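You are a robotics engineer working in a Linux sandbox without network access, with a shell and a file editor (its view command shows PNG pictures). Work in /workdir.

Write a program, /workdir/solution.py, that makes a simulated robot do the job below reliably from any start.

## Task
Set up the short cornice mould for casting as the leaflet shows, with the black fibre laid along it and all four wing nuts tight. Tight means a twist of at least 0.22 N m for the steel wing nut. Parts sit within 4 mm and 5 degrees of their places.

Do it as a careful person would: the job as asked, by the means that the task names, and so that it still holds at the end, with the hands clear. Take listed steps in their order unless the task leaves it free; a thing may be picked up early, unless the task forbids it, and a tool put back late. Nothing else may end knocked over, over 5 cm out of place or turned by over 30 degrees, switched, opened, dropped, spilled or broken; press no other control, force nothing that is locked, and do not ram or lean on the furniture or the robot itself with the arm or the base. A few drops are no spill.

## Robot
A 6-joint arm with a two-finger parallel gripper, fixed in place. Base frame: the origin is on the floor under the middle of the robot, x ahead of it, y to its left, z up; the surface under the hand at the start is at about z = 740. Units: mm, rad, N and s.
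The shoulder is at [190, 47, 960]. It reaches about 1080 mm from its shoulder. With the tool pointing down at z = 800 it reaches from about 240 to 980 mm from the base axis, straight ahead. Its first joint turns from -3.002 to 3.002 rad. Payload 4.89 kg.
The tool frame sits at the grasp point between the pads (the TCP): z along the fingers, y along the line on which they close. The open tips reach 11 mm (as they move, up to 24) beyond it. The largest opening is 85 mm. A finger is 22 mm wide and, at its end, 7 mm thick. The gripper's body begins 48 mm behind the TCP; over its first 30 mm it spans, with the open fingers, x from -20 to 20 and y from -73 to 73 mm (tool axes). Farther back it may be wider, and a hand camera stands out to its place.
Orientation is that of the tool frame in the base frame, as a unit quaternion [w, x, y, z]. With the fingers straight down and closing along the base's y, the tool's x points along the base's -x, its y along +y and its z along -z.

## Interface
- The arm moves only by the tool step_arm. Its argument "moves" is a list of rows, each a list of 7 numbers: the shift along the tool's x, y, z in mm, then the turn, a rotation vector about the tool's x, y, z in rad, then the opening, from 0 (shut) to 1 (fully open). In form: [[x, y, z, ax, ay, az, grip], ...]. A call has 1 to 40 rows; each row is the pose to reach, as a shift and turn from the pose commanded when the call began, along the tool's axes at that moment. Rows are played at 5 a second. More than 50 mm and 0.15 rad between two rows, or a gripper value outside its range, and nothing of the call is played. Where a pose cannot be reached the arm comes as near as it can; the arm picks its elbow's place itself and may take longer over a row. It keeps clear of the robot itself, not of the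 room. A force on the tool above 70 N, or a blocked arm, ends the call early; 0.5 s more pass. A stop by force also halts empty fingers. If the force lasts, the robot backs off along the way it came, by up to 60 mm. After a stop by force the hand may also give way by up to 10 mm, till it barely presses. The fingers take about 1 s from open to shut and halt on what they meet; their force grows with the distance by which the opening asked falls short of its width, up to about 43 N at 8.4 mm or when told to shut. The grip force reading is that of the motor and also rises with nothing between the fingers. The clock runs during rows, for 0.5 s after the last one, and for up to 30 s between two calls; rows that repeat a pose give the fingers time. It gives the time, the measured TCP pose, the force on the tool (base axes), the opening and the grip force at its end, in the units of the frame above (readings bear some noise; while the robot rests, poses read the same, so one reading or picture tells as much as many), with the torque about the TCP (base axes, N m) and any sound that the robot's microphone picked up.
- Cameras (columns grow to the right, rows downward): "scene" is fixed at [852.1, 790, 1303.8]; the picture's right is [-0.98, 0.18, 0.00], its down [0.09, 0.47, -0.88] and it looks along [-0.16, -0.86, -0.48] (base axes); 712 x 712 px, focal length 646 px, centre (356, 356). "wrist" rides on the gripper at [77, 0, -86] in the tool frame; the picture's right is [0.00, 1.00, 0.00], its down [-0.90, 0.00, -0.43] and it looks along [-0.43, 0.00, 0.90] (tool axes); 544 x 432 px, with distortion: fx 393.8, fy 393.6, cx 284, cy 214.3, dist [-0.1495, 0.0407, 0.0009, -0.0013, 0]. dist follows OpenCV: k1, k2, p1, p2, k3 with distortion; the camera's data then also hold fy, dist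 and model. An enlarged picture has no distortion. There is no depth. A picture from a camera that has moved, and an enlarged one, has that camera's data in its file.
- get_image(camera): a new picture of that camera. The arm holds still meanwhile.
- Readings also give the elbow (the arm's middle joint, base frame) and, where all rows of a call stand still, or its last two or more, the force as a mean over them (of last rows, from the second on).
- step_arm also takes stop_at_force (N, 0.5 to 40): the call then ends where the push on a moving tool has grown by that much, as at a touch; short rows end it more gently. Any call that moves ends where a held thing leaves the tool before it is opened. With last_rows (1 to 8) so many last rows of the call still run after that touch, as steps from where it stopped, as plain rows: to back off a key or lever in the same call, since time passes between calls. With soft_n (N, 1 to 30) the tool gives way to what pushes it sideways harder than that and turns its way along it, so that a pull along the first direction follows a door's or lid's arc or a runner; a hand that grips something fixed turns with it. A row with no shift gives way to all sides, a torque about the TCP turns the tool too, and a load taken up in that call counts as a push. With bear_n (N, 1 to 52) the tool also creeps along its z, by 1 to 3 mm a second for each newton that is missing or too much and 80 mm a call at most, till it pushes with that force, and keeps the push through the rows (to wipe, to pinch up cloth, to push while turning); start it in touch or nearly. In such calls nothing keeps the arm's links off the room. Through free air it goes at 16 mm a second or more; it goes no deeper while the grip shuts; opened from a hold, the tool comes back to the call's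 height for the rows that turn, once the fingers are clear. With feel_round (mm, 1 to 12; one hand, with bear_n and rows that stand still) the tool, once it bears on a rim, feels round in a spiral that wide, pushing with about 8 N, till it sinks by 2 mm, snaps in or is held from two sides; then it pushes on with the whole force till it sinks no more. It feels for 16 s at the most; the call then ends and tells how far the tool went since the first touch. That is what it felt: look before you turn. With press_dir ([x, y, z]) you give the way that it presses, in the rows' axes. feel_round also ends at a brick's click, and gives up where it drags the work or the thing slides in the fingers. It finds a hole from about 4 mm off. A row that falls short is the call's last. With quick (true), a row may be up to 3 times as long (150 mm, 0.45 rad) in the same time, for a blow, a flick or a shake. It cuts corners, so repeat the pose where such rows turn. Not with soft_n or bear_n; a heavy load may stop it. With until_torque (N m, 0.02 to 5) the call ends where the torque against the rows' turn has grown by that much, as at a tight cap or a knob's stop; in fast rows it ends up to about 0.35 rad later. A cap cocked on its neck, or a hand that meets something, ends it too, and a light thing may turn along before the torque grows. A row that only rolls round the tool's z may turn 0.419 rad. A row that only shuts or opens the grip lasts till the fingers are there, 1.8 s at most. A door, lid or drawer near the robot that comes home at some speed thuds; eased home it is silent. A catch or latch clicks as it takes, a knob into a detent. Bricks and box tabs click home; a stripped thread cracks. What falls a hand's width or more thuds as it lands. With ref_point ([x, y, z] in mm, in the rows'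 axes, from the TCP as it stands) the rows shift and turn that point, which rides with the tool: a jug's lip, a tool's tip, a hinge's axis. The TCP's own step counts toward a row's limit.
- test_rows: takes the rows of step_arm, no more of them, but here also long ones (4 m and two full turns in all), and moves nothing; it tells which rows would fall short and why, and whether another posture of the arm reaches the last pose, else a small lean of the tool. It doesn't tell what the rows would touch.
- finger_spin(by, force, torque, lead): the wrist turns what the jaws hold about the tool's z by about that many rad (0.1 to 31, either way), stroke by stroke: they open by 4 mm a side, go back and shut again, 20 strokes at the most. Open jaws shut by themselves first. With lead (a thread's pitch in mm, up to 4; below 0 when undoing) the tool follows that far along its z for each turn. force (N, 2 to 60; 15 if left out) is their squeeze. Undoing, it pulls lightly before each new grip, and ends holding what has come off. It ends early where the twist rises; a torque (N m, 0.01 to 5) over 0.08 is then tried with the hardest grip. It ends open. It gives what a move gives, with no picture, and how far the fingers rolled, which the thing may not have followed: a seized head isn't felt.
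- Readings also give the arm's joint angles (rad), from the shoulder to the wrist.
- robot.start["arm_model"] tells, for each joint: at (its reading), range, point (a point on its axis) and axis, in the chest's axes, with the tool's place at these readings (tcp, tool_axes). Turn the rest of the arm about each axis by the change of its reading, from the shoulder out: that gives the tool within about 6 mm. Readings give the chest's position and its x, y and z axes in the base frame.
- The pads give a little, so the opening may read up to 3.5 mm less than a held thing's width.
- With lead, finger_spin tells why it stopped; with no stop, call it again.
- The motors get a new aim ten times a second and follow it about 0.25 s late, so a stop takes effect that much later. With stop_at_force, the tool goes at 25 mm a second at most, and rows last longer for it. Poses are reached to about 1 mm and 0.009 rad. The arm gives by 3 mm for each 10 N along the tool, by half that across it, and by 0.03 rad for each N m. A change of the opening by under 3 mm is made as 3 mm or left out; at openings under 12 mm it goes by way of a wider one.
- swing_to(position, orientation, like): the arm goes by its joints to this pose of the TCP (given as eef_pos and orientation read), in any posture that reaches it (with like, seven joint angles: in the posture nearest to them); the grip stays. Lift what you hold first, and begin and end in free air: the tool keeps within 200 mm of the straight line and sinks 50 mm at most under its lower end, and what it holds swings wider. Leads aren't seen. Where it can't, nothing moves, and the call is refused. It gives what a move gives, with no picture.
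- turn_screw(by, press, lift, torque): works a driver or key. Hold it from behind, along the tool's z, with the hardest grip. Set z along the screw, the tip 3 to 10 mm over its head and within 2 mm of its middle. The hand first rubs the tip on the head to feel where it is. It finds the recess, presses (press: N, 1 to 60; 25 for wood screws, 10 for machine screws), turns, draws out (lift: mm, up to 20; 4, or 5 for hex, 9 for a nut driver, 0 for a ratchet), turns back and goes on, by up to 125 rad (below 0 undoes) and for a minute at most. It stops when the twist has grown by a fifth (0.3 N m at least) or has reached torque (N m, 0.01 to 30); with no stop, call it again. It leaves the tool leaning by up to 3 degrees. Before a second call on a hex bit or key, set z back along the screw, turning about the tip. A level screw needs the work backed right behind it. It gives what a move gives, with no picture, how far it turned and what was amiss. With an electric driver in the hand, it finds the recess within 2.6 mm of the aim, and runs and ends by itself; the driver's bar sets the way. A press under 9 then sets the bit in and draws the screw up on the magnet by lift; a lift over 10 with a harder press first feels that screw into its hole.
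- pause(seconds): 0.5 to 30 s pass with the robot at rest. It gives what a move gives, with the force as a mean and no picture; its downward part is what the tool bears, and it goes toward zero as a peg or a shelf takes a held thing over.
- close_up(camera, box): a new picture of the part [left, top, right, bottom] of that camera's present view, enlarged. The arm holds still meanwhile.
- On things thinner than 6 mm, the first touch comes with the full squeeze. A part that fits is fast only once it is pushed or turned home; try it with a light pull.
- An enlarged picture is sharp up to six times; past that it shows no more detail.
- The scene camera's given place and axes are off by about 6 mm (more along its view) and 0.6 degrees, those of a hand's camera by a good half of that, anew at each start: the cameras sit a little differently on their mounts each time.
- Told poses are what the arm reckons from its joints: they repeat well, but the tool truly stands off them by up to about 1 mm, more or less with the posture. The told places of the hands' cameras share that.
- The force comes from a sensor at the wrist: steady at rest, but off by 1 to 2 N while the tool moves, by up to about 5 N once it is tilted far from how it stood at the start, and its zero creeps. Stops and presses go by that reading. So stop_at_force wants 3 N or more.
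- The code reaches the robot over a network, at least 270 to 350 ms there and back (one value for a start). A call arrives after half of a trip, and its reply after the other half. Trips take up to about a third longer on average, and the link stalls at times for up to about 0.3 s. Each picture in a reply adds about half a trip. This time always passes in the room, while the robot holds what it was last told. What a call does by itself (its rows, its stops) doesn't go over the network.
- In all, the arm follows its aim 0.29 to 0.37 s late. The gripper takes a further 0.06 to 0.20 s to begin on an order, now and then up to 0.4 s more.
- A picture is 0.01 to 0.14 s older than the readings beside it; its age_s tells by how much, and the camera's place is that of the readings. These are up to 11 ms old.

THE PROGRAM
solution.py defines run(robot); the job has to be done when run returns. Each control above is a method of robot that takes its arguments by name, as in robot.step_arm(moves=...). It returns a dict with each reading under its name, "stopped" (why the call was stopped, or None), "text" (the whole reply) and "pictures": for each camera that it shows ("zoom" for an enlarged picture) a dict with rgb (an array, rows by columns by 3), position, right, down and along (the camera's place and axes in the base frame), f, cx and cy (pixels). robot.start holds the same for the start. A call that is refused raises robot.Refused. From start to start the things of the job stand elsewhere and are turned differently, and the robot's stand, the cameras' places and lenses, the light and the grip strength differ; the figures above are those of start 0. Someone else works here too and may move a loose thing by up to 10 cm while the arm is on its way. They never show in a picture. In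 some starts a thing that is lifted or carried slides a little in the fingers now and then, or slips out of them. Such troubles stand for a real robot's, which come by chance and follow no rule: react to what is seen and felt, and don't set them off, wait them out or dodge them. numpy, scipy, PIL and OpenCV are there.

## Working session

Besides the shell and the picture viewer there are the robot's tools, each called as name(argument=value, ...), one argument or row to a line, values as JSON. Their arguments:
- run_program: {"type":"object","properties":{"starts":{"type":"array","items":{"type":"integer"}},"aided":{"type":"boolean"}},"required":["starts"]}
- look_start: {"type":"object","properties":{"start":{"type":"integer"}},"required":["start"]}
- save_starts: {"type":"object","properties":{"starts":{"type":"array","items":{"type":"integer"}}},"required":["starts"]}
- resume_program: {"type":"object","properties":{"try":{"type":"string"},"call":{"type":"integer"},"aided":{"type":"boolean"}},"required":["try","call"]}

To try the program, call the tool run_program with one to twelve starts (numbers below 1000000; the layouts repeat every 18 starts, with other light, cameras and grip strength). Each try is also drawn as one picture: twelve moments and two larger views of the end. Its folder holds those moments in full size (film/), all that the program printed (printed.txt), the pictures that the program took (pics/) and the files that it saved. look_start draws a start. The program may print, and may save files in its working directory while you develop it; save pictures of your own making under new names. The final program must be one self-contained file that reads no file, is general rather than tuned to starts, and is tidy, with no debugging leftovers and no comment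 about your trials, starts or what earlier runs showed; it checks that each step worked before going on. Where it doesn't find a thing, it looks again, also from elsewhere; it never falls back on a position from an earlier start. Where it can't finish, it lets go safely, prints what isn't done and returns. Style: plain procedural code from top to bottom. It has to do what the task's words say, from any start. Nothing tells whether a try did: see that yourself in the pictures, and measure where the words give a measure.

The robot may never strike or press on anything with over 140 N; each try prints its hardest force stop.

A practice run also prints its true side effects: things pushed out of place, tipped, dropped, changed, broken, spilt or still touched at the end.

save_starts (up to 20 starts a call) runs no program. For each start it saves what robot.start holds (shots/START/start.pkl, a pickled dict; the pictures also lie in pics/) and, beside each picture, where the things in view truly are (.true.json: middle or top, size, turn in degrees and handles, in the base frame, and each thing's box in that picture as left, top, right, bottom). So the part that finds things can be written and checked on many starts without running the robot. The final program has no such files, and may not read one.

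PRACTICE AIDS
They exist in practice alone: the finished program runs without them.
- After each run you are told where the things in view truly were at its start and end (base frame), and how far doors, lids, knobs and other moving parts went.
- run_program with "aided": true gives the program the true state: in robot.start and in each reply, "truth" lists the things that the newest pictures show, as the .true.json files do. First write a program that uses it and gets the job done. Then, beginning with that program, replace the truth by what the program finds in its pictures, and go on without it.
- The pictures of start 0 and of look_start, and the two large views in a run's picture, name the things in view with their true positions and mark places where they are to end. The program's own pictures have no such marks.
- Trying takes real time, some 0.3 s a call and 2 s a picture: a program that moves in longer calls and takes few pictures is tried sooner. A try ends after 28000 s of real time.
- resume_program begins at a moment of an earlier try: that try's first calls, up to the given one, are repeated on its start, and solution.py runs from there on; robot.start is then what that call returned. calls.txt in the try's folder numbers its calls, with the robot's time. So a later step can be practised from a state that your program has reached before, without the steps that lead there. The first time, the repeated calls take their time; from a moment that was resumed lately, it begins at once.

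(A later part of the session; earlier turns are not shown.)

```bash
cd /workdir && cat src/d_arm.py src/e_find.py
```

```text
# ---------------------------------------------------------------- the arm

TABLE = 740.0
JOINTS = [0, 1, 3, 4, 5, 6]
JOINT_ROOM = np.array([0.1, 0.1, 0.25, 0.1, 0.3, 0.08])
DOWN = frame(axes=np.diag([-1.0, 1.0, -1.0]))


def connect(robot):
    """The program's record of the robot and of what it has seen."""
    start, model = robot.start, robot.start["arm_model"]
    chest = frame(start["chest position"], np.array(start["chest axes"]).T)
    home = chest @ frame(model["tcp"], Rotation.from_matrix(np.array(model["tool_axes"]).T).as_matrix())
    cell = SimpleNamespace(
        robot=robot, home=home, aim=home, opening=start["grip_width"],
        zero=np.array(model["at"])[JOINTS], limits=np.array(model["range"])[JOINTS],
        pivots=carry(chest, np.array(model["point"])[JOINTS]),
        axes=unit(np.array(model["axis"])[JOINTS] @ chest[:3, :3].T),
        lens=start["pictures"]["wrist"], correction=np.eye(4), table=TABLE, held=None, grasp=None, things=[])
    cell.mount = inverse(home) @ camera_frame(cell.lens)
    upright, pivots, _ = forward(cell, np.zeros(6))
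    cell.links = (*np.diff(pivots[1:4, 2]), pivots[4, 1] - pivots[0, 1], pivots[5, 0] - pivots[4, 0],
                  upright[1, 3] - pivots[4, 1])
    note(cell, start)
    return cell


def note(cell, reply):
    w, x, y, z = reply["orientation"]
    cell.tool = frame(reply["eef_pos"], Rotation.from_quat([x, y, z, w]).as_matrix())
    cell.joints = np.array(reply["joint angles"])[JOINTS]
    cell.width = reply["grip_width"]
    cell.force = np.array(reply.get("mean force", reply["force"]), float)
    cell.moment = np.array(reply["moment"], float)
    cell.stopped = reply["stopped"]
    cell.text = reply["text"]
    return reply


def forward(cell, joints):
    """The tool's pose, and the joints' points and axes, at these joint angles."""
    pose, pivots, axes = np.eye(4), [], []
    for pivot, axis, change in zip(cell.pivots, cell.axes, joints - cell.zero):
        pivots.append(pose[:3, :3] @ pivot + pose[:3, 3])
        axes.append(pose[:3, :3] @ axis)
        rotation = cv2.Rodrigues(axis * change)[0]
        pose = pose @ frame(pivot - rotation @ pivot, rotation)
    return pose @ cell.home, np.array(pivots), np.array(axes)


def solve(cell, goal, spare=1.0):
    """Joint angles for a tool pose with the elbow up; None if it is out of reach."""
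    upper, lower, aside, elbow, hand = cell.links
    x, z = goal[:3, 0], goal[:3, 2]
    wrist = goal[:3, 3] - hand * z - cell.pivots[0]
    radius = math.hypot(wrist[0], wrist[1])
    if radius < 200 + 80 * spare:
        return None
    first = math.atan2(wrist[1], wrist[0]) - math.asin(aside / radius)
    outward, sideways = np.array([[math.cos(first), math.sin(first), 0], [-math.sin(first), math.cos(first), 0]])
    pitch = math.atan2(-z @ outward, -z[2])
    out, up = wrist @ outward - elbow * math.cos(pitch), wrist[2] + elbow * math.sin(pitch)
    bend = (out ** 2 + up ** 2 - upper ** 2 - lower ** 2) / (2 * upper * lower)
    if abs(bend) >= 1:
        return None
    third = math.acos(bend)
    second = math.atan2(out, up) - math.atan2(lower * math.sin(third), upper + lower * bend)
    back = math.sin(pitch) * EZ - math.cos(pitch) * outward
    joints = np.array([first, second, third, second + third - pitch, math.acos(np.clip(z @ sideways, -1, 1)),
                       math.atan2(-goal[:3, 1] @ back, x @ back)])
    room = np.minimum(joints - cell.limits[:, 0], cell.limits[:, 1] - joints) - spare * JOINT_ROOM
    return joints if room.min() > 0 or not spare else None


def play(cell, poses, opening=None, **options):
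    """Play tool poses as rows; returns whether all of them were run."""
    if opening is not None:
        cell.opening = float(np.clip(opening, 0, 85))
    for first in range(0, len(poses), 40):
        part = poses[first:first + 40]
        steps = [inverse(cell.aim) @ pose for pose in part]
        rows = [np.r_[step[:3, 3], turn_of(step), cell.opening / 85].tolist() for step in steps]
        note(cell, cell.robot.step_arm(moves=rows, **options))
        if cell.stopped or "bear_n" in options:
            cell.aim = halted([cell.aim] + part, cell.tool) if "row's line" in cell.text else cell.tool
            return not cell.stopped
        cell.aim = part[-1]
    return True


def halted(poses, tool):
    """The pose on a path that is nearest to where the tool has stopped."""
    def coordinates(pose):
        return np.r_[pose[:3, 3] - tool[:3, 3], 100 * turn_of(pose @ inverse(tool))]

    nearest = []
    for a, b in zip(poses, poses[1:]):
        here, way = coordinates(a), coordinates(b) - coordinates(a)
        share = np.clip(-here @ way / (way @ way + 1e-9), 0, 1)
        nearest.append((np.linalg.norm(here + share * way), blend(a, b, share)))
    return min(nearest, key=lambda pair: pair[0])[1]


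def line(start, goal, step=40.0, angle=0.12):
    distance, turned = apart(start, goal)
    count = int(max(1, np.ceil(distance / step), np.ceil(turned / angle)))
    return [blend(start, goal, k / count) for k in range(1, count + 1)]


def go(cell, goal, opening=None, step=40.0, **options):
    return play(cell, line(cell.aim, goal, step) + [goal], opening, **options)


def jaws(cell, opening):
    play(cell, [cell.aim] * 3, opening)


def trim(cell, goal, spot=(0, 0, 0)):
    """In free air, bring a point that rides with the tool as near to its goal as the arm's steps allow."""
    for _ in range(3):
        twist = np.round(turn_of(goal @ inverse(cell.tool)) / ANGLE_STEP * 0.85) * ANGLE_STEP
        reached = frame(cell.tool[:3, 3], turn(twist) @ cell.tool[:3, :3])
        offset = np.round((carry(goal, spot) - carry(reached, spot)) * 0.9)
        if not offset.any() and not twist.any():
            break
        play(cell, [frame(cell.aim[:3, 3] + offset, turn(twist) @ cell.aim[:3, :3])] * 3)


ANGLE_STEP = np.radians(0.5)


def tip(opening):
    """How far the finger tips reach beyond the TCP."""
    return np.sqrt(57.5 ** 2 - (opening / 2 - 5.5) ** 2) - 33


def hand_boxes(opening):
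    half, end = opening / 2, tip(opening)
    boxes = [box(20, 43, (-48, -100)), box(38, 38, (-100, -190)), box((-56, -30), 18, (-82, -125)),
             box((60, 98), 16, (-83, -117)), box((30, 70), 8, (-100, -130))]
    for side in SIDES:
        boxes += [box(11, (side * half, side * (half + 7.5)), (end, end - 38)),
                  box(8, (side * half, side * (half + 14)), (end - 6, end - 38)),
                  box(15, (side * half, side * (half + 31)), (end - 38, end - 58)),
                  box(20, (side * 10, side * max(half + 31, 64)), (end - 58, -92))]
    return np.array(boxes)


# ---------------------------------------------------------------- pictures

def camera_frame(picture):
    axes = np.array([picture["right"], picture["down"], picture["along"]]).T
    return frame(picture["position"], Rotation.from_matrix(axes).as_matrix())


def as_view(picture, eye):
    rgb = np.ascontiguousarray(picture["rgb"])
    return {"rgb": rgb, "soft": cv2.GaussianBlur(rgb.astype(np.float32), (0, 0), 0.8), "eye": eye,
            "f": picture["f"], "centre": np.array([picture["cx"], picture["cy"]]) - 0.5, "blockers": []}


def raw_pixels(cell, tool, points):
    """Where points lie in the hand camera's plain picture."""
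    local = carry(inverse(tool @ cell.mount @ cell.correction), points)
    flat = local[:, :2] / np.maximum(local[:, 2:], 1)
    square = np.minimum(np.sum(flat ** 2, 1, keepdims=True), 1.5)
    k1, k2 = cell.lens["dist"][:2]
    return flat * (1 + k1 * square + k2 * square ** 2) * cell.lens["f"] + (cell.lens["cx"], cell.lens["cy"])


def look(cell, points=None, margin=8.0):
    """An undistorted picture of the hand camera, enlarged to these points if any are given."""
    size = np.array(cell.lens["rgb"].shape[1::-1], float)
    low, high = np.zeros(2), size
    if points is not None:
        points = np.atleast_2d(points)
        pixels = np.clip(raw_pixels(cell, cell.tool, points), 0, size)
        distance = np.linalg.norm(points.mean(0) - (cell.tool @ cell.mount)[:3, 3])
        span = np.ptp(pixels, axis=0) + 2 * margin * cell.lens["f"] / distance
        span = size * np.clip((span / size).max(), 1 / 6, 1)
        low = np.clip((pixels.min(0) + pixels.max(0) - span) / 2, 0, size - span)
        high = low + span
    reply = cell.robot.close_up(camera="wrist", box=[int(round(v)) for v in (*low, *high)])
    picture = reply["pictures"]["zoom"]
    told = camera_frame(picture)
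    cell.tool = told @ inverse(cell.mount)
    view = as_view(picture, told @ cell.correction)
    view["tool"] = cell.tool
    view["blockers"] = [(cell.tool, hand_boxes(cell.width)[5:], 1.5)]
    return view


# ---------------------------------------------------------------- finding things in pictures

COUNTS = {"rack": 1, "rule": 2, "lath": 2, "bridge": 2, "stop": 2, "wad": 3, "pin": 4, "nut": 4}


def ramp(value, low, high):
    return np.clip((value - low) / (high - low), 0, 1)


def tint(cell, view, kind):
    """How much each pixel has the colour of a kind of thing, from 0 to 1; the table is the yardstick."""
    logs = np.log(view["soft"] + 4) - cell.wood
    light = logs[..., 1]
    red, blue = logs[..., 0] - light, logs[..., 2] - light
    warmth = red + 0.9 * blue
    grey = ramp(np.hypot(red + 0.27, blue - 0.29), 0.22, 0.1)
    if kind == "rule":
        return ramp(red, -0.28, -0.42) * ramp(blue, 0.26, 0.18)
    if kind == "bridge":
        return ramp(red, -0.26, -0.34) * ramp(blue, 0.3, 0.4)
    if kind == "stop":
        return ramp(warmth, 0.08, 0.22)
    if kind == "pin":
        return ramp(blue + 0.5 * red - 0.15 * np.clip(light, -1, 1), -0.34, -0.48) * ramp(red, -0.45, -0.35)
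    if kind in ("lath", "rack"):
        return ramp(warmth - 0.2 * np.clip(light, 0, 1), -0.08, -0.17) * ramp(red, -0.3, -0.22) * ramp(blue, 0.24, 0.18)
    if kind == "wad":
        return grey * ramp(light, -0.45, -0.75)
    return grey if kind == "nut" else ramp(logs[..., 2], 0.35, 0.6)


def covered(view, pose, boxes, grow=0.0):
    """The pixels on which some boxes lie."""
    mask = np.zeros(view["rgb"].shape[:2], np.uint8)
    shares = np.linspace(0, 1, 7)[:, None, None, None]
    for points in corners(boxes + np.array([[-grow], [grow]])):
        pixels, depth = project(view, carry(pose, points[:, None] * shares + points[None] * (1 - shares)))
        if (depth > 20).any():
            cv2.fillConvexPoly(mask, cv2.convexHull(np.round(pixels[depth > 20]).astype(np.int32)), 1)
    return mask > 0


def layers(cell, views, kind, known):
    """For each view: the tint of a kind, and which pixels are free of the fingers and of known things."""
    stack = []
    for view in views:
        taken = np.zeros(view["rgb"].shape[:2], bool)
        for pose, boxes, grow in view["blockers"] + known:
            taken |= covered(view, pose, boxes, grow)
        stack.append((view, np.dstack([tint(cell, view, kind), ~taken]).astype(np.float32)))
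    return stack


def support(stack, points):
    """The mean tint at points, over the views that see them."""
    total, weights = 0, 1e-3
    for view, layer in stack:
        pixels, depth = project(view, points)
        values = sample(layer, np.clip(pixels, -9, 999))
        weight = values[..., 1] * in_picture(view, pixels) * (depth > 30)
        total, weights = total + weight * values[..., 0], weights + weight
    return total / weights


def chart(place, half, pitch):
    """A level grid of points round a pose."""
    x, y = (np.arange(-h, h + 0.1, pitch) for h in half)
    points = np.stack(np.broadcast_arrays(x[None], y[:, None], 0.0), -1)
    return SimpleNamespace(place=place, pitch=pitch, points=carry(place, points))


def footprint(grid, stack, levels):
    """For each grid point, how well the column over it has the tint at all these heights."""
    total, weights = 0, 0.05
    for view, layer in stack:
        back, plans = inverse(view["eye"]), []
        lens = np.array([[view["f"], 0, view["centre"][0]], [0, view["f"], view["centre"][1]], [0, 0, 1]])
        for level in levels:
            columns = np.c_[back[:3, :3] @ grid.place[:3, :2] * grid.pitch, carry(back, grid.points[0, 0] + level * EZ)]
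            plans.append(cv2.warpPerspective(layer, lens @ columns, grid.points.shape[1::-1],
                                             flags=cv2.INTER_LINEAR | cv2.WARP_INVERSE_MAP))
        plan = np.min(plans, 0)
        total, weights = total + plan[..., 0] * plan[..., 1], weights + plan[..., 1]
    return (total / weights).astype(np.float32)


def patches(grid, evidence, polygon, band, angles):
    """Score, for each grid point, the best turn of a polygon with evidence inside and none round it."""
    best, turns = np.full(evidence.shape, -9, np.float32), np.zeros(evidence.shape, np.float32)
    polygon = np.array(polygon, float)
    reach = int((np.linalg.norm(polygon, axis=1).max() + band) / grid.pitch) + 2
    for angle in angles:
        drawn = np.zeros((2 * reach + 1,) * 2, np.uint8)
        spots = polygon @ turn(EZ * angle)[:2, :2].T / grid.pitch + reach
        cv2.fillPoly(drawn, [np.round(spots * 16).astype(np.int32)], 1, shift=4)
        inside = ramp(cv2.distanceTransform(drawn, cv2.DIST_L2, 3), 0.3, 1.9)
        outside = cv2.distanceTransform(1 - drawn, cv2.DIST_L2, 3) * grid.pitch
        round_it = (outside > 0) & (outside <= band)
        kernel = inside / inside.sum() - 0.7 * round_it / round_it.sum()
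        score = cv2.filter2D(evidence, -1, kernel.astype(np.float32), borderType=cv2.BORDER_CONSTANT)
        turns[score > best] = angle
        best = np.maximum(best, score)
    return best, turns


def peaks(grid, scores, turns, count, spacing):
    """The poses and scores of the highest peaks."""
    scores, found = scores.copy(), []
    for _ in range(count):
        spot = np.unravel_index(scores.argmax(), scores.shape)
        found.append((frame(grid.points[spot], grid.place[:3, :3]) @ spin(EZ, turns[spot]), scores[spot]))
        scores[np.linalg.norm(grid.points - grid.points[spot], axis=-1) < spacing] = -9
    return found


def bed_guesses(view):
    """Poses at which the picture shows something like the bed with its pale core, the best first."""
    grid = chart(shift(450, 0, TABLE + PLATE + 22), (700, 1000), 5)
    pixels, depth = project(view, grid.points)
    radius = np.linalg.norm(grid.points[..., :2], axis=-1)
    seen = in_picture(view, pixels) & (depth > 100)
    pale = np.log(sample(view["soft"], pixels)[..., 2] + 5)
    pale = np.where(seen, pale, pale[seen].max() if seen.any() else 0).astype(np.float32)
    disc = cv2.getStructuringElement(cv2.MORPH_ELLIPSE, (41, 41))
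    evidence = np.clip(pale - cv2.morphologyEx(cv2.blur(pale, (3, 3)), cv2.MORPH_OPEN, disc), 0, 1) * seen
    scores, turns = patches(grid, evidence.astype(np.float32), rectangle(150, 55), 30, np.arange(36) * np.pi / 36)
    scores[(radius < 350) | (radius > 1050)] = -9
    guesses = []
    for pose, score in peaks(grid, scores, turns, 10, 70):
        pose = moved(pose, -22 * EZ) @ spin(EZ, np.pi * (pose[:3, 1] @ (pose[:3, 3] * (1, 1, 0)) < 0))
        pose, share, _ = fit(SHAPES["bed"], pose, [view], (20, 20, 5, 0, 0, 0.1), (25, 12, 6))
        guesses.append((score, share, pose))
    return sorted(guesses, key=lambda guess: -guess[1] - 0.5 * guess[0])[:3]


def wood_colour(bed, views):
    """The table's colour (as logarithms): the commonest one round the bed."""
    points = chart(bed @ shift(0, 0, -PLATE), (500, 240), 20).points.reshape(-1, 3)
    points = points[abs(carry(inverse(bed), points)[:, 0]) > 230]
    colours = []
    for view in views:
        pixels, depth = project(view, points)
        colours.append(sample(view["soft"], np.clip(pixels, -9, 999))[in_picture(view, pixels) & (depth > 100)])
    logs = np.log(np.vstack(colours) + 4)
    middle = np.median(logs, 0)
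    for reach in (0.3, 0.2):
        middle = np.median(logs[np.linalg.norm(logs - middle, axis=1) < reach], 0)
    return middle.astype(np.float32)


def blockers(cell, *but):
    return [(thing.pose, SHAPES[thing.kind]["boxes"], 1.0) for thing in cell.things
            if not any(thing is other for other in but)]


def find_leaflet(cell, views):
    """The leaflet's pose, from its pale margin against what lies round it, and how well it fits."""
    def margin(inset):
        return [point(x, 0, 6) + inset * SLOPE for x in np.linspace(-190, 190, 8)] + [
            point(side * (210 - inset), 0, 6) + up * SLOPE for side in SIDES for up in np.linspace(20, 280, 6)]

    stack = layers(cell, views, "leaflet", [])
    offsets = chart(cell.bed.pose @ shift(0, 220, -PLATE), (300, 100), 8).points.reshape(-1, 1, 3)
    options = []
    for yaw in np.linspace(-0.4, 0.4, 21):
        axes = (cell.bed.pose @ spin(EZ, yaw))[:3, :3]
        score = (support(stack, offsets + margin(6) @ axes.T) - support(stack, offsets + margin(-10) @ axes.T)).mean(1)
        options.append((score.max(), frame(offsets[score.argmax(), 0], axes)))
    pose = max(options, key=lambda option: option[0])[1]
    return fit(SHAPES["leaflet"], pose, views, (10, 10, 0, 0, 0, 0.05), (12, 6, 3))[:2]


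def resting(kind, roll):
    """A thing rolled about its length, on the table round the origin, and its size as it lies."""
    points = carry(spin(EX, roll), corners(SHAPES[kind]["boxes"]).reshape(-1, 3))
    low, high = points.min(0), points.max(0)
    return frame(-(low + high) * (0.5, 0.5, 0) - low * EZ) @ spin(EX, roll), high - low


def plan_view(kind, roll):
    """The outline of a resting thing from above, and heights at which it fills that outline."""
    rest, size = resting(kind, roll)
    if kind == "wad":
        return TEARDROP, (6, 11)
    if kind == "nut" and roll:
        return carry(rest, [(x, 0, z) for x, z in mirrored([(7.5, 0)] + WING)])[:, :2], (7.5,)
    height = {"rule": RULE_TOP, "stop": NOTCH_Z}.get(kind, size[2]) if not roll else size[2]
    return rectangle(*size[:2] / 2), (height * (0.65 if kind == "bridge" else 0.3), height * 0.9)


ROLLS = {"rack": (0,), "wad": (0,), "nut": (1,), "rule": (0,), "lath": (0,), "bridge": (0,), "stop": (0,)}
NUDGES = {"rule": [shift(x, 0, 0) for x in (0, -14, 14)],
          "stop": [shift(x, 0, 0) @ spin(EZ, yaw) for x, yaw in ((0, 0), (-6, 0), (6, 0), (0, -0.08), (0, 0.08))],
          "bridge": [shift(x, 0, 0) for x in (0, -8, 8)]}


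def find_lying(cell, kind, views, grid, known):
    """The pose of the best match for a kind of thing on the table, and how sure that is."""
    stack, options = layers(cell, views, kind, known), []
    for quarter in ROLLS[kind]:
        polygon, levels = plan_view(kind, quarter * np.pi / 2)
        count = int(np.clip(np.abs(polygon).max() / 2.2, 18, 80))
        angles = np.arange(count * (2 if kind in ("wad", "nut") else 1)) * np.pi / count
        scores, turns = patches(grid, footprint(grid, stack, levels), polygon, 5, angles)
        for spot, score in peaks(grid, scores, turns, 3 if kind == "nut" else 1, 25):
            for nudge in NUDGES.get(kind, [np.eye(4)]):
                pose = spot @ nudge @ resting(kind, quarter * np.pi / 2)[0]
                pose, share = settle(cell, kind, pose, views, (6, 3, 2))
                options.append((score, share, pose))
    return max(options, key=lambda option: option[0] + option[1])


def settle(cell, kind, pose, views, reaches, *but):
    """Fit a thing that rests on something level."""
    level = abs(pose[2, :3]) > 0.7
    give = np.r_[np.where(level, 0.4, 4.0), np.where(level, 0.15, 0.002)]
    pose, share, _ = fit(SHAPES[kind], pose, views, give, reaches, blockers(cell, *but))
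    return grooved(cell, pose, views, *but) if kind == "rule" else pose, share


def grooved(cell, pose, views, *but):
    """A side rule's pose, turned round if its grooves show on the other side."""
    turned = pose @ spin(EZ, np.pi)
    shares = [fit(SHAPES["grooves"], side, views, (0.7, 0.4, 0, 0, 0, 0), (1.5, 1), blockers(cell, *but))[1]
              for side in (pose, turned)]
    print('    grooves', np.round(shares, 2).tolist())  #dbg
    return turned if shares[1] > shares[0] + 0.05 else pose


def find_pin(cell, views, grid, known):
    """The pose of the best match for a pin, which may stand, lean or lie, and how sure that is."""
    stack, heads = layers(cell, views, "pin", known), []
    disc = [(6.5 * np.cos(a), 6.5 * np.sin(a)) for a in np.arange(12) * np.pi / 6]
    for level in (7.5, 15.5, 23.5, 31.5, 39.5, 47.5):
        scores, turns = patches(grid, footprint(grid, stack, (level - 4, level + 4)), disc, 4, [0])
        spot, score = peaks(grid, scores, turns, 1, 0)[0]
        heads.append((score + 0.1 * (level == 39.5), spot[:3, 3] + level * EZ))
    score, head = max(heads, key=lambda option: option[0])
    leaning = [frame(head) @ spin(EZ, yaw) @ spin(EX, lean) @ shift(0, 0, -39.5)
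               for lean in np.radians([25, 40, 55, 70, 85]) for yaw in np.arange(24) * np.pi / 12]
    shanks = np.array([carry(pose, np.outer(np.arange(2, 32, 4), EZ)) for pose in leaning])
    merits = support(stack, shanks).mean(1) - abs(shanks[:, 0, 2] - cell.table - 3) / 60
    options = []
    for pose, give, favour in ((shift(*head[:2], cell.table), (3, 3, 0.3, 0, 0, 0), 0.2),
                               (frame(head - 39.5 * EZ), (3, 3, 4, 0.02, 0.02, 0), 0.1),
                               (leaning[merits.argmax()], (3, 3, 3, 0.15, 0.15, 0), 0.0)):
        pose, share, _ = fit(SHAPES["pin"], pose, views, give, (4, 2, 1.5), blockers(cell))
        options.append((share + favour, share, pose))
    return (score, *max(options, key=lambda option: option[0])[1:])


def find(cell, kind, views, grid):
    """Find one more thing of a kind, beside those that are known."""
    hiding = {"pin": ("pin", "leaflet"), "nut": tuple(SHAPES)}.get(kind, (kind, "rack", "leaflet"))
    known = [(thing.pose, SHAPES[thing.kind]["boxes"], 1.5) for thing in cell.things if thing.kind in hiding]
    return find_pin(cell, views, grid, known) if kind == "pin" else find_lying(cell, kind, views, grid, known)
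```

```bash
cd /workdir && cat src/f_move.py src/g_plan.py
```

```text
# ---------------------------------------------------------------- keeping clear of things
# A solid is a 5 x 3 array: a box's centre, its half sizes and its three axes.

def solids(pose, boxes):
    axes = np.broadcast_to(pose[:3, :3].T, (len(boxes), 3, 3))
    return np.concatenate([carry(pose, boxes.mean(1))[:, None], np.diff(boxes, axis=1) / 2, axes], 1)


def extents(bodies):
    return np.einsum("nk,nkj->nj", bodies[:, 1], abs(bodies[:, 2:]))


def gap(ones, others, most=30.0):
    """The least room between two sets of solids; below zero where they overlap."""
    if not len(ones) or not len(others):
        return most
    rough = abs(ones[:, None, 0] - others[None, :, 0]) - extents(ones)[:, None] - extents(others)[None]
    first, second = np.nonzero(rough.max(2) < most)
    if not len(first):
        return most
    a, b = ones[first], others[second]
    crossed = np.cross(a[:, 2:, None], b[:, None, 2:]).reshape(-1, 9, 3)
    axes = np.concatenate([a[:, 2:], b[:, 2:], crossed / (np.linalg.norm(crossed, axis=2, keepdims=True) + 1e-9)], 1)
    room = abs(axes @ (a[:, 0] - b[:, 0])[..., None])
    for body in (a, b):
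        room = room - abs(axes @ body[:, 2:].transpose(0, 2, 1)) @ body[:, 1, :, None]
    room = np.where(abs(axes).sum(2) > 0.5, room[..., 0], -1e3)
    return min(most, room.max(1).min())


def surroundings(cell, *but, floor=0):
    """The solids of all known things, but for those named and the one in the hand."""
    bodies = [solids(pose, boxes) for pose, boxes, _ in blockers(cell, cell.held, *but)]
    return np.concatenate(bodies + [slab(cell.table + floor)])


def slab(top):
    return solids(shift(0, 0, top), box(2000, 2000, (-200, 0))[None])


def wrist_solids(cell, tool, joints):
    """The arm's last links, with a berth round them."""
    pitch = joints[1] + joints[2] - joints[3]
    link = frame(tool[:3, 3] - cell.links[4] * tool[:3, 2], turn(EZ * joints[0]) @ turn(EY * pitch))
    return np.concatenate([solids(tool, box(46, 46, (-150, -305))[None]),
                           solids(link, np.array([box((-165, 0), 50, 50), box((-160, -45), (-185, 60), 55)]))])


def clearance(cell, tool, opening, others, joints=None):
    bodies = solids(tool, hand_boxes(opening))
    if joints is not None:
        bodies = np.concatenate([bodies, wrist_solids(cell, tool, joints)])
    return gap(bodies, others)


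def joint_path(cell, start, goal):
    """Tool poses, a row apart, along a straight line in the joints."""
    count = 1
    while True:
        angles = np.linspace(start, goal, count + 1)
        poses = [forward(cell, joints)[0] for joints in angles]
        stride = max(max(d / 45, a / 0.138) for d, a in map(apart, poses, poses[1:]))
        if stride <= 1:
            return list(zip(poses[1:], angles[1:]))
        count = max(count + 1, int(count * stride))


def carried(cell, tool, opening, joints=None):
    """The solids of the hand, of its load and, where joint angles are given, of the wrist."""
    bodies = [solids(tool, hand_boxes(opening))]
    if cell.held:
        bodies.append(solids(tool @ inverse(cell.grasp), SHAPES[cell.held.kind]["boxes"]))
    if joints is not None:
        bodies.append(wrist_solids(cell, tool, joints))
    return np.concatenate(bodies)


def lowest(bodies):
    return (bodies[:, 0, 2] - extents(bodies)[:, 2]).min()


def route(cell, goal, opening):
    """A path to a tool pose that clears all that is known, and whatever else may stand on the table."""
    others = surroundings(cell)
    first, last = solve(cell, cell.aim, 0), solve(cell, goal, 0)
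    first = cell.joints.copy() if first is None else first
    first[5] = cell.joints[5] + wrap(first[5] - cell.joints[5])

    def room(tool, joints):
        bodies = carried(cell, tool, max(opening, cell.width), joints)
        return np.array([gap(bodies, others), lowest(bodies) - cell.table - CRUISE + 30])

    def raised(tool, joints, height):
        lifted = solve(cell, moved(tool, EZ * max(0, height - tool[2, 3])), 0)
        if lifted is None:
            return joints - np.array([0, 0.35, -0.3, -0.05, 0, 0]) * max(0, height - tool[2, 3]) / 200
        return np.r_[lifted[:5], joints[5] + wrap(lifted[5] - joints[5])]

    needed = np.minimum(22, np.minimum(room(cell.aim, first), room(goal, last)) - 1)
    low, best = min(cell.aim[2, 3], goal[2, 3]), None
    for rise, draw_in in ((0, 0), (40, 0), (90, 0), (150, 0), (150, 1), (240, 0), (300, 1), (400, 1)):
        stops = [first, raised(cell.aim, first, low + rise), raised(goal, last, low + rise), last]
        if draw_in:
            stops.insert(2, (stops[1] + stops[2]) / 2 + (0, -0.35, 0.4, 0.05, 0, 0))
        path = [step for a, b in zip(stops, stops[1:]) if abs(a - b).max() > 0.01 for step in joint_path(cell, a, b)]
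        spare = min([(room(*step) - needed).min() for step in path[:-1]], default=0)
        if best is None or spare > best[0]:
            best = spare, path
        if spare >= 0:
            break
    if best[0] < 0: print('    route short by', best[0], needed)  #dbg
    return [pose for pose, _ in best[1][:-1]] + [goal]


def travel(cell, goal, opening=None):
    """Go to a pose through free air; returns whether nothing stopped the arm."""
    if solve(cell, goal, 0) is None:
        return False
    path = route(cell, goal, cell.opening if opening is None else opening)
    return play(cell, path + [goal], opening)


CRUISE = 75.0
SIGHT = np.array([-0.3, 0.0, 0.954])


def vantage(cell, target, distance, roll=None, lean=None):
    """A free tool pose from which the hand camera sees a point, steeply unless a lean is asked."""
    target, eye = np.asarray(target, float), cell.mount[:3, 3]
    outward = unit((target - cell.pivots[0]) * (1, 1, 0))
    others, options = surroundings(cell), []
    for tilt in (0, 0.25, 0.5, 0.75):
        for nod in (0, 0.3) if lean is None else (lean,):
            for yaw in np.arange(24) * np.pi / 12:
                axes = turn(np.cross(outward, EZ) * tilt) @ turn(EZ * yaw) @ DOWN[:3, :3] @ turn(EY * nod)
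                for far in distance * np.array([1, 1.3, 1.7]):
                    tool = frame(target - axes @ (eye + far * SIGHT), axes)
                    joints = solve(cell, tool)
                    if joints is not None:
                        slant = tilt if lean is not None else np.arccos(-axes[2] @ unit(SIGHT))
                        effort = 0.12 * abs(joints - cell.joints).sum() if roll is None else abs(joints[5] - roll)
                        options.append((2 * slant + effort + 1.5 * far / distance, tool, joints))
    for _, tool, joints in sorted(options, key=lambda option: option[0]):
        if clearance(cell, tool, cell.width, others, joints) >= 30 and not screened(cell, tool, target):
            return tool
    return None


def screened(cell, tool, target):
    """Whether the leaflet stands between the hand camera and a point."""
    eye = (tool @ cell.mount)[:3, 3]
    for thing in cell.things:
        back = inverse(thing.pose)
        if thing.kind == "leaflet" and hidden(carry(back, eye), carry(back, [target]), SHAPES["leaflet"]["boxes"])[0]:
            return True
    return False

# ---------------------------------------------------------------- planning grasps
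# A grasp is the tool's pose in the frame of the thing that it holds.

# How far a thing is guided by its seat, and how much of that it may slide down by itself.
ENTRY = {"rule": STUD_TOP, "stop": RULE_TOP, "wad": 0, "lath": 12, "bridge": 12, "pin": 32, "nut": 0}
SLIDE = {"rule": 14, "stop": 16, "wad": 0, "lath": 4, "bridge": 4, "pin": 8, "nut": 0}
SYMMETRY = {"rule": 1, "stop": 2, "wad": 1, "lath": 2, "bridge": 2, "pin": 12, "nut": 2}
PITCHES = (0, -10, 10, -20, 20, -30, 30, -40, 40, -50, 50)
LEANS = (0, -8, 8, -17, 17, -28, 28, -38, 38)


def holds(thing):
    """Where a thing can be pinched: cost, frame of the finger tips' lowest point, width, hand pitches and leans.

    A hold that costs FETCH or more only serves to carry the thing to a better spot.
    """
    def bar(width, lows, spots, rate):
        return [(abs(x) * rate + abs(low - lows[0]) / 4, shift(x, 0, low), width, PITCHES, LEANS)
                for low in lows for x in spots]

    if thing.kind == "rule":
        return bar(30, (19, 25), (0, -15, 15), 0.1)
    if thing.kind == "stop":
        return bar(12, (29, 35), (0, -12, 12, -24, 24), 0.05)
    if thing.kind == "lath":
        return bar(14, (4, 9), range(-160, 161, 20), 0.025)
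    if thing.kind == "bridge":
        return bar(18, (13.5, 19), range(-75, 76, 15), 0.05)
    if thing.kind == "pin":
        return [(0.3 * (low - 34), shift(0, 0, low) @ spin(EZ, yaw), 14, PITCHES + (-62, 62), (0,))
                for low in (34, 38) for yaw in np.arange(12) * np.pi / 12]
    if thing.kind == "wad":
        return [((FETCH + abs(yaw)) * bool(yaw), shift(-9 * np.cos(yaw) ** 2, 0, 2.5) @ spin(EZ, yaw),
                 40 + 32 * np.sin(yaw) ** 2, PITCHES, (0,)) for yaw in np.radians(np.arange(-75, 91, 15))]
    if thing.pose[2, 2] > 0.7:
        return [(0, shift(0, 0, 7) @ spin(EZ, np.pi / 2), 41, (0,), (0,))]
    level = spin(EX, -np.sign(thing.pose[2, 1]) * np.pi / 2)
    return [((14.5 - z) / 4 + (low + 6.3) / 3, shift(0, 0, z) @ level @ shift(0, 0, low) @ spin(EZ, np.pi / 2), 41,
             PITCHES, (0,)) for z in (14.5, 10, 6) for low in (-6.3, -3.8)] + [
        (FETCH + 1, shift(0, 0, 9.5) @ level @ shift(0, 0, -6.3), 19, PITCHES, (0,))]


FETCH = 10


def grasps(thing):
    """All ways to take a thing, the best first. A hand that leans across a thing rolls it into its pads."""
    options = []
    for cost, base, width, pitches, leans in holds(thing):
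        for pitch in np.radians(pitches):
            rise = 7 * np.cos(pitch) + 11 * abs(np.sin(pitch))
            for yaw in (0, np.pi):
                pose = base @ shift(0, 0, rise) @ spin(EZ, yaw) @ DOWN @ spin(EY, pitch) @ shift(0, 0, 7 - tip(width))
                options += [SimpleNamespace(cost=cost + 2 * abs(pitch) + 1.5 * bool(lean) + 4 * abs(lean), pose=pose,
                                            lean=lean, width=width, fetch=cost >= FETCH) for lean in np.radians(leans)]
    return sorted(options, key=lambda option: option.cost)


def closing_pose(cell, thing, grasp):
    """Where the tool shuts for a grasp, with the finger tips kept off the table."""
    reach = tip(grasp.width) - 8
    tool = thing.pose @ grasp.pose @ shift(0, 0, reach) @ spin(EX, grasp.lean) @ shift(0, 0, -reach)
    pads = solids(tool, hand_boxes(grasp.width + 14 * bool(grasp.lean))[5:])
    return moved(tool, EZ * max(0, cell.table + 1.2 - lowest(pads)))


def above(cell, tool, height):
    """The tool raised, and drawn toward the robot where its reach calls for that."""
    inward = unit((cell.pivots[0] - tool[:3, 3]) * (1, 1, 0))
    poses = [moved(tool, height * EZ + pull * inward) for pull in (0, 10, 20, 35, 60, 100)]
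    return next((pose for pose in poses if solve(cell, pose, 0.7) is not None), poses[-1])


def approach(cell, thing, tool, opening):
    """The poses by which the tool comes in: above all that stands on the table, then just short of the thing."""
    low = lowest(solids(tool, hand_boxes(opening)[5:]))
    top = carry(thing.pose, corners(SHAPES[thing.kind]["boxes"]))[..., 2].max() - 12 * (thing.kind == "rule")
    near = tool @ shift(0, 0, -(top + 6 - low) / max(-tool[2, 2], 0.5))
    return above(cell, near, max(25, cell.table + CRUISE - top - 6)), near


def pick_cost(cell, thing, tool, width, others):
    """The cost of coming in to a pose, and the best opening for that; None where it can't be done."""
    joints = solve(cell, tool)
    if joints is None or clearance(cell, tool, width + 5, others, joints) < 0.8:
        return None
    hover, near = approach(cell, thing, tool, width)
    if any(solve(cell, pose, 0.3) is None for pose in (hover, near, moved(tool, 15 * EZ))):
        return None
    if clearance(cell, tool, width, slab(cell.table), joints) < 0.9:
        return None
    own, best = solids(thing.pose, SHAPES[thing.kind]["boxes"]), (0.8, None)
    for opening in np.minimum(85, width + np.array([20, 16, 12, 9, 7, 5])):
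        inner = gap(solids(tool, hand_boxes(opening)), own)
        outer = min(clearance(cell, pose, opening, others, joints) for pose in (tool, blend(tool, near, 0.5), near, hover))
        if min(inner, outer) > best[0]:
            best = min(inner, outer), opening
        if outer > inner:
            break
    return best[1] and (8 / best[0] + 2 * (1 + tool[2, 2]) + 0.02 * abs(joints[5] - cell.joints[5]), best[1])


def place_cost(cell, kind, grasp, width, goal, others):
    """The cost of letting a thing go at a goal, and how far above it; None where it can't be done."""
    tool = goal @ grasp
    joints = solve(cell, tool)
    if joints is None or solve(cell, moved(tool, EZ * (ENTRY[kind] + 50)), 0.7) is None:
        return None
    for slide in np.arange(0, SLIDE[kind] + 1, 2):
        room = min(clearance(cell, moved(tool, EZ * (slide + d)), width + 7, others, joints) for d in (0, 20))
        if room > 1:
            return 1 / room + 0.05 * slide + 0.01 * abs(joints[5]), slide
    return None


def best_goal(cell, kind, grasp, width, goals, others):
    """Of goals with their costs, the one at which a held thing is best let go: cost, goal, slide."""
    best = None
    for cost, goal in sorted(goals, key=lambda option: option[0]):
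        if best and cost + 0.3 > best[0] and cost > 0:
            break
        result = place_cost(cell, kind, grasp, width, goal, others)
        if result and (best is None or cost + result[0] < best[0]):
            best = cost + result[0], goal, result[1]
    return best


def plan_pick(cell, thing, goals=None):
    """The best way to take a thing so that it can be let go at one of the goals, or else to fetch it."""
    others, best = surroundings(cell, thing), None
    for grasp in grasps(thing):
        if best and grasp.cost + 1 > best.cost:
            break
        tool = closing_pose(cell, thing, grasp)
        held = grasp.pose if grasp.lean else inverse(thing.pose) @ tool
        raised = apart(held, grasp.pose)[0]
        taking = raised < 7 and not (goals and grasp.fetch) and pick_cost(cell, thing, tool, grasp.width, others[:-1])
        if not taking:
            continue
        cost = grasp.cost + taking[0] + 0.2 * raised + 2 * sum(
            distance < 6 and angle < 0.15 for distance, angle in (apart(tool, other) for other in thing.misses))
        if goals and (best is None or cost < best.cost):
            placing = best_goal(cell, thing.kind, held, grasp.width, goals, others)
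            cost += placing[0] if placing else np.inf
        if cost < (best.cost if best else np.inf):
            best = SimpleNamespace(cost=cost, thing=thing, grasp=grasp, opening=taking[1])
    return best


def free_spots(cell, thing):
    """Poses on the table, with their costs, at which a thing lies as it does now with room all round."""
    others = np.concatenate([surroundings(cell, thing)[:-1], solids(cell.bed.pose, box(230, 130, 60)[None])])
    boxes = SHAPES[thing.kind]["boxes"]
    level = frame(axes=thing.pose[:3, :3]) if thing.kind == "nut" else spin(EZ, heading(thing.pose[:3, 0]))
    level = moved(level, EZ * -lowest(solids(level, boxes)))
    spots = []
    for spot in chart(cell.bed.pose @ shift(0, -50, -PLATE), (560, 160), 40).points.reshape(-1, 3):
        reach = np.linalg.norm((spot - cell.pivots[0])[:2])
        for yaw in np.arange(12) * np.pi / 6 if 480 < reach < 800 else ():
            pose = frame(spot) @ spin(EZ, yaw) @ level
            bodies = solids(pose, boxes)
            room = gap(bodies, others, 70)
            if room > 30 and (abs(carry(inverse(cell.bed.pose) @ pose, corners(boxes))[..., :2]) < (600, 245)).all():
                spots.append((1 + (70 - room) / 10 + np.linalg.norm(spot - thing.pose[:3, 3]) / 300, pose))
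    return spots


def variants(kind, pose):
    """The poses in which a thing fills the same place, each with no cost."""
    return [(0, pose @ spin(EZ, 2 * np.pi * k / SYMMETRY[kind])) for k in range(SYMMETRY[kind])]


def stands(cell):
    """Poses, with their costs, from which a wing nut that is let go comes to stand on a side rule."""
    return [(abs(lean - 0.35) + abs(yaw) + 2 * (side > 0),
             cell.bed.pose @ shift(0, side * STUD_Y, RULE_TOP + 7.5 * np.sin(lean)) @ spin(EZ, yaw + flip)
             @ spin(EX, lean * (1 if flip else -1)))
            for side in SIDES for yaw in (0, -0.4, 0.4) for flip in (0, np.pi) for lean in np.radians([5, 17, 28])]


# ---------------------------------------------------------------- the mould

CORE_TOP = 31.5


def mould():
    """The places in the leaflet's order. Each names the places that it rests on, and where along it."""
    def place(name, kind, pose, *rests):
        return SimpleNamespace(name=name, kind=kind, pose=pose, rests=rests, thing=None, done=False)

    across = spin(EZ, np.pi / 2)
    hands, depths = {-1: "left", 1: "right"}, {-1: "near", 1: "far"}
    rules = {b: place(f"{depths[b]} side rule", "rule", shift(0, b * STUD_Y, 0) @ spin(EZ, np.pi * (b > 0)))
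             for b in (1, -1)}
    nuts = [place(f"{depths[b]} {hands[a]} wing nut", "nut", shift(a * STUD_X, b * STUD_Y, RULE_TOP))
            for b in (1, -1) for a in SIDES]
    stops = {a: place(f"{hands[a]} end stop", "stop", shift(a * GROOVE_X, 0, 0) @ across,
                      *[(rules[b], b * 63) for b in SIDES]) for a in SIDES}
    wads = [place(f"{name} fibre wad", "wad", shift(x, 0, CORE_TOP))
            for name, x in (("left", -100), ("middle", 0), ("right", 100))]
    laths = [place(f"{depths[b]} lath", "lath", shift(0, b * NOTCH_Y, NOTCH_Z),
                   *[(stops[a], a * GROOVE_X) for a in SIDES]) for b in (1, -1)]
    bridges = {a: place(f"{hands[a]} bridge", "bridge", shift(a * PEG_X, 0, RULE_TOP) @ across,
                        *[(rules[b], b * STUD_Y) for b in SIDES]) for a in SIDES}
    pins = [place(f"{depths[b]} {hands[a]} pin", "pin", shift(a * PEG_X, b * PIN_Y, RULE_TOP + BRIDGE_TOP - 32),
                  (bridges[a], 0)) for a in SIDES for b in (1, -1)]
    return [*rules.values(), *nuts, *stops.values(), *wads, *laths, *bridges.values(), *pins]


def seat(cell, place):
    """Where a place really is: it goes with the things that it rests on."""
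    drawn = cell.bed.pose @ place.pose
    if not place.rests:
        return drawn
    ends = carry(drawn, [x * EX for _, x in place.rests])
    real = np.array([carry(under.thing.pose @ inverse(cell.bed.pose @ under.pose), end)
                     for (under, _), end in zip(place.rests, ends)])
    yaw = wrap(heading(real[-1] - real[0]) - heading(ends[-1] - ends[0]))
    return frame(drawn[:3, 3] + (real - ends).mean(0) * (1, 1, 0), turn(EZ * yaw) @ drawn[:3, :3])
```

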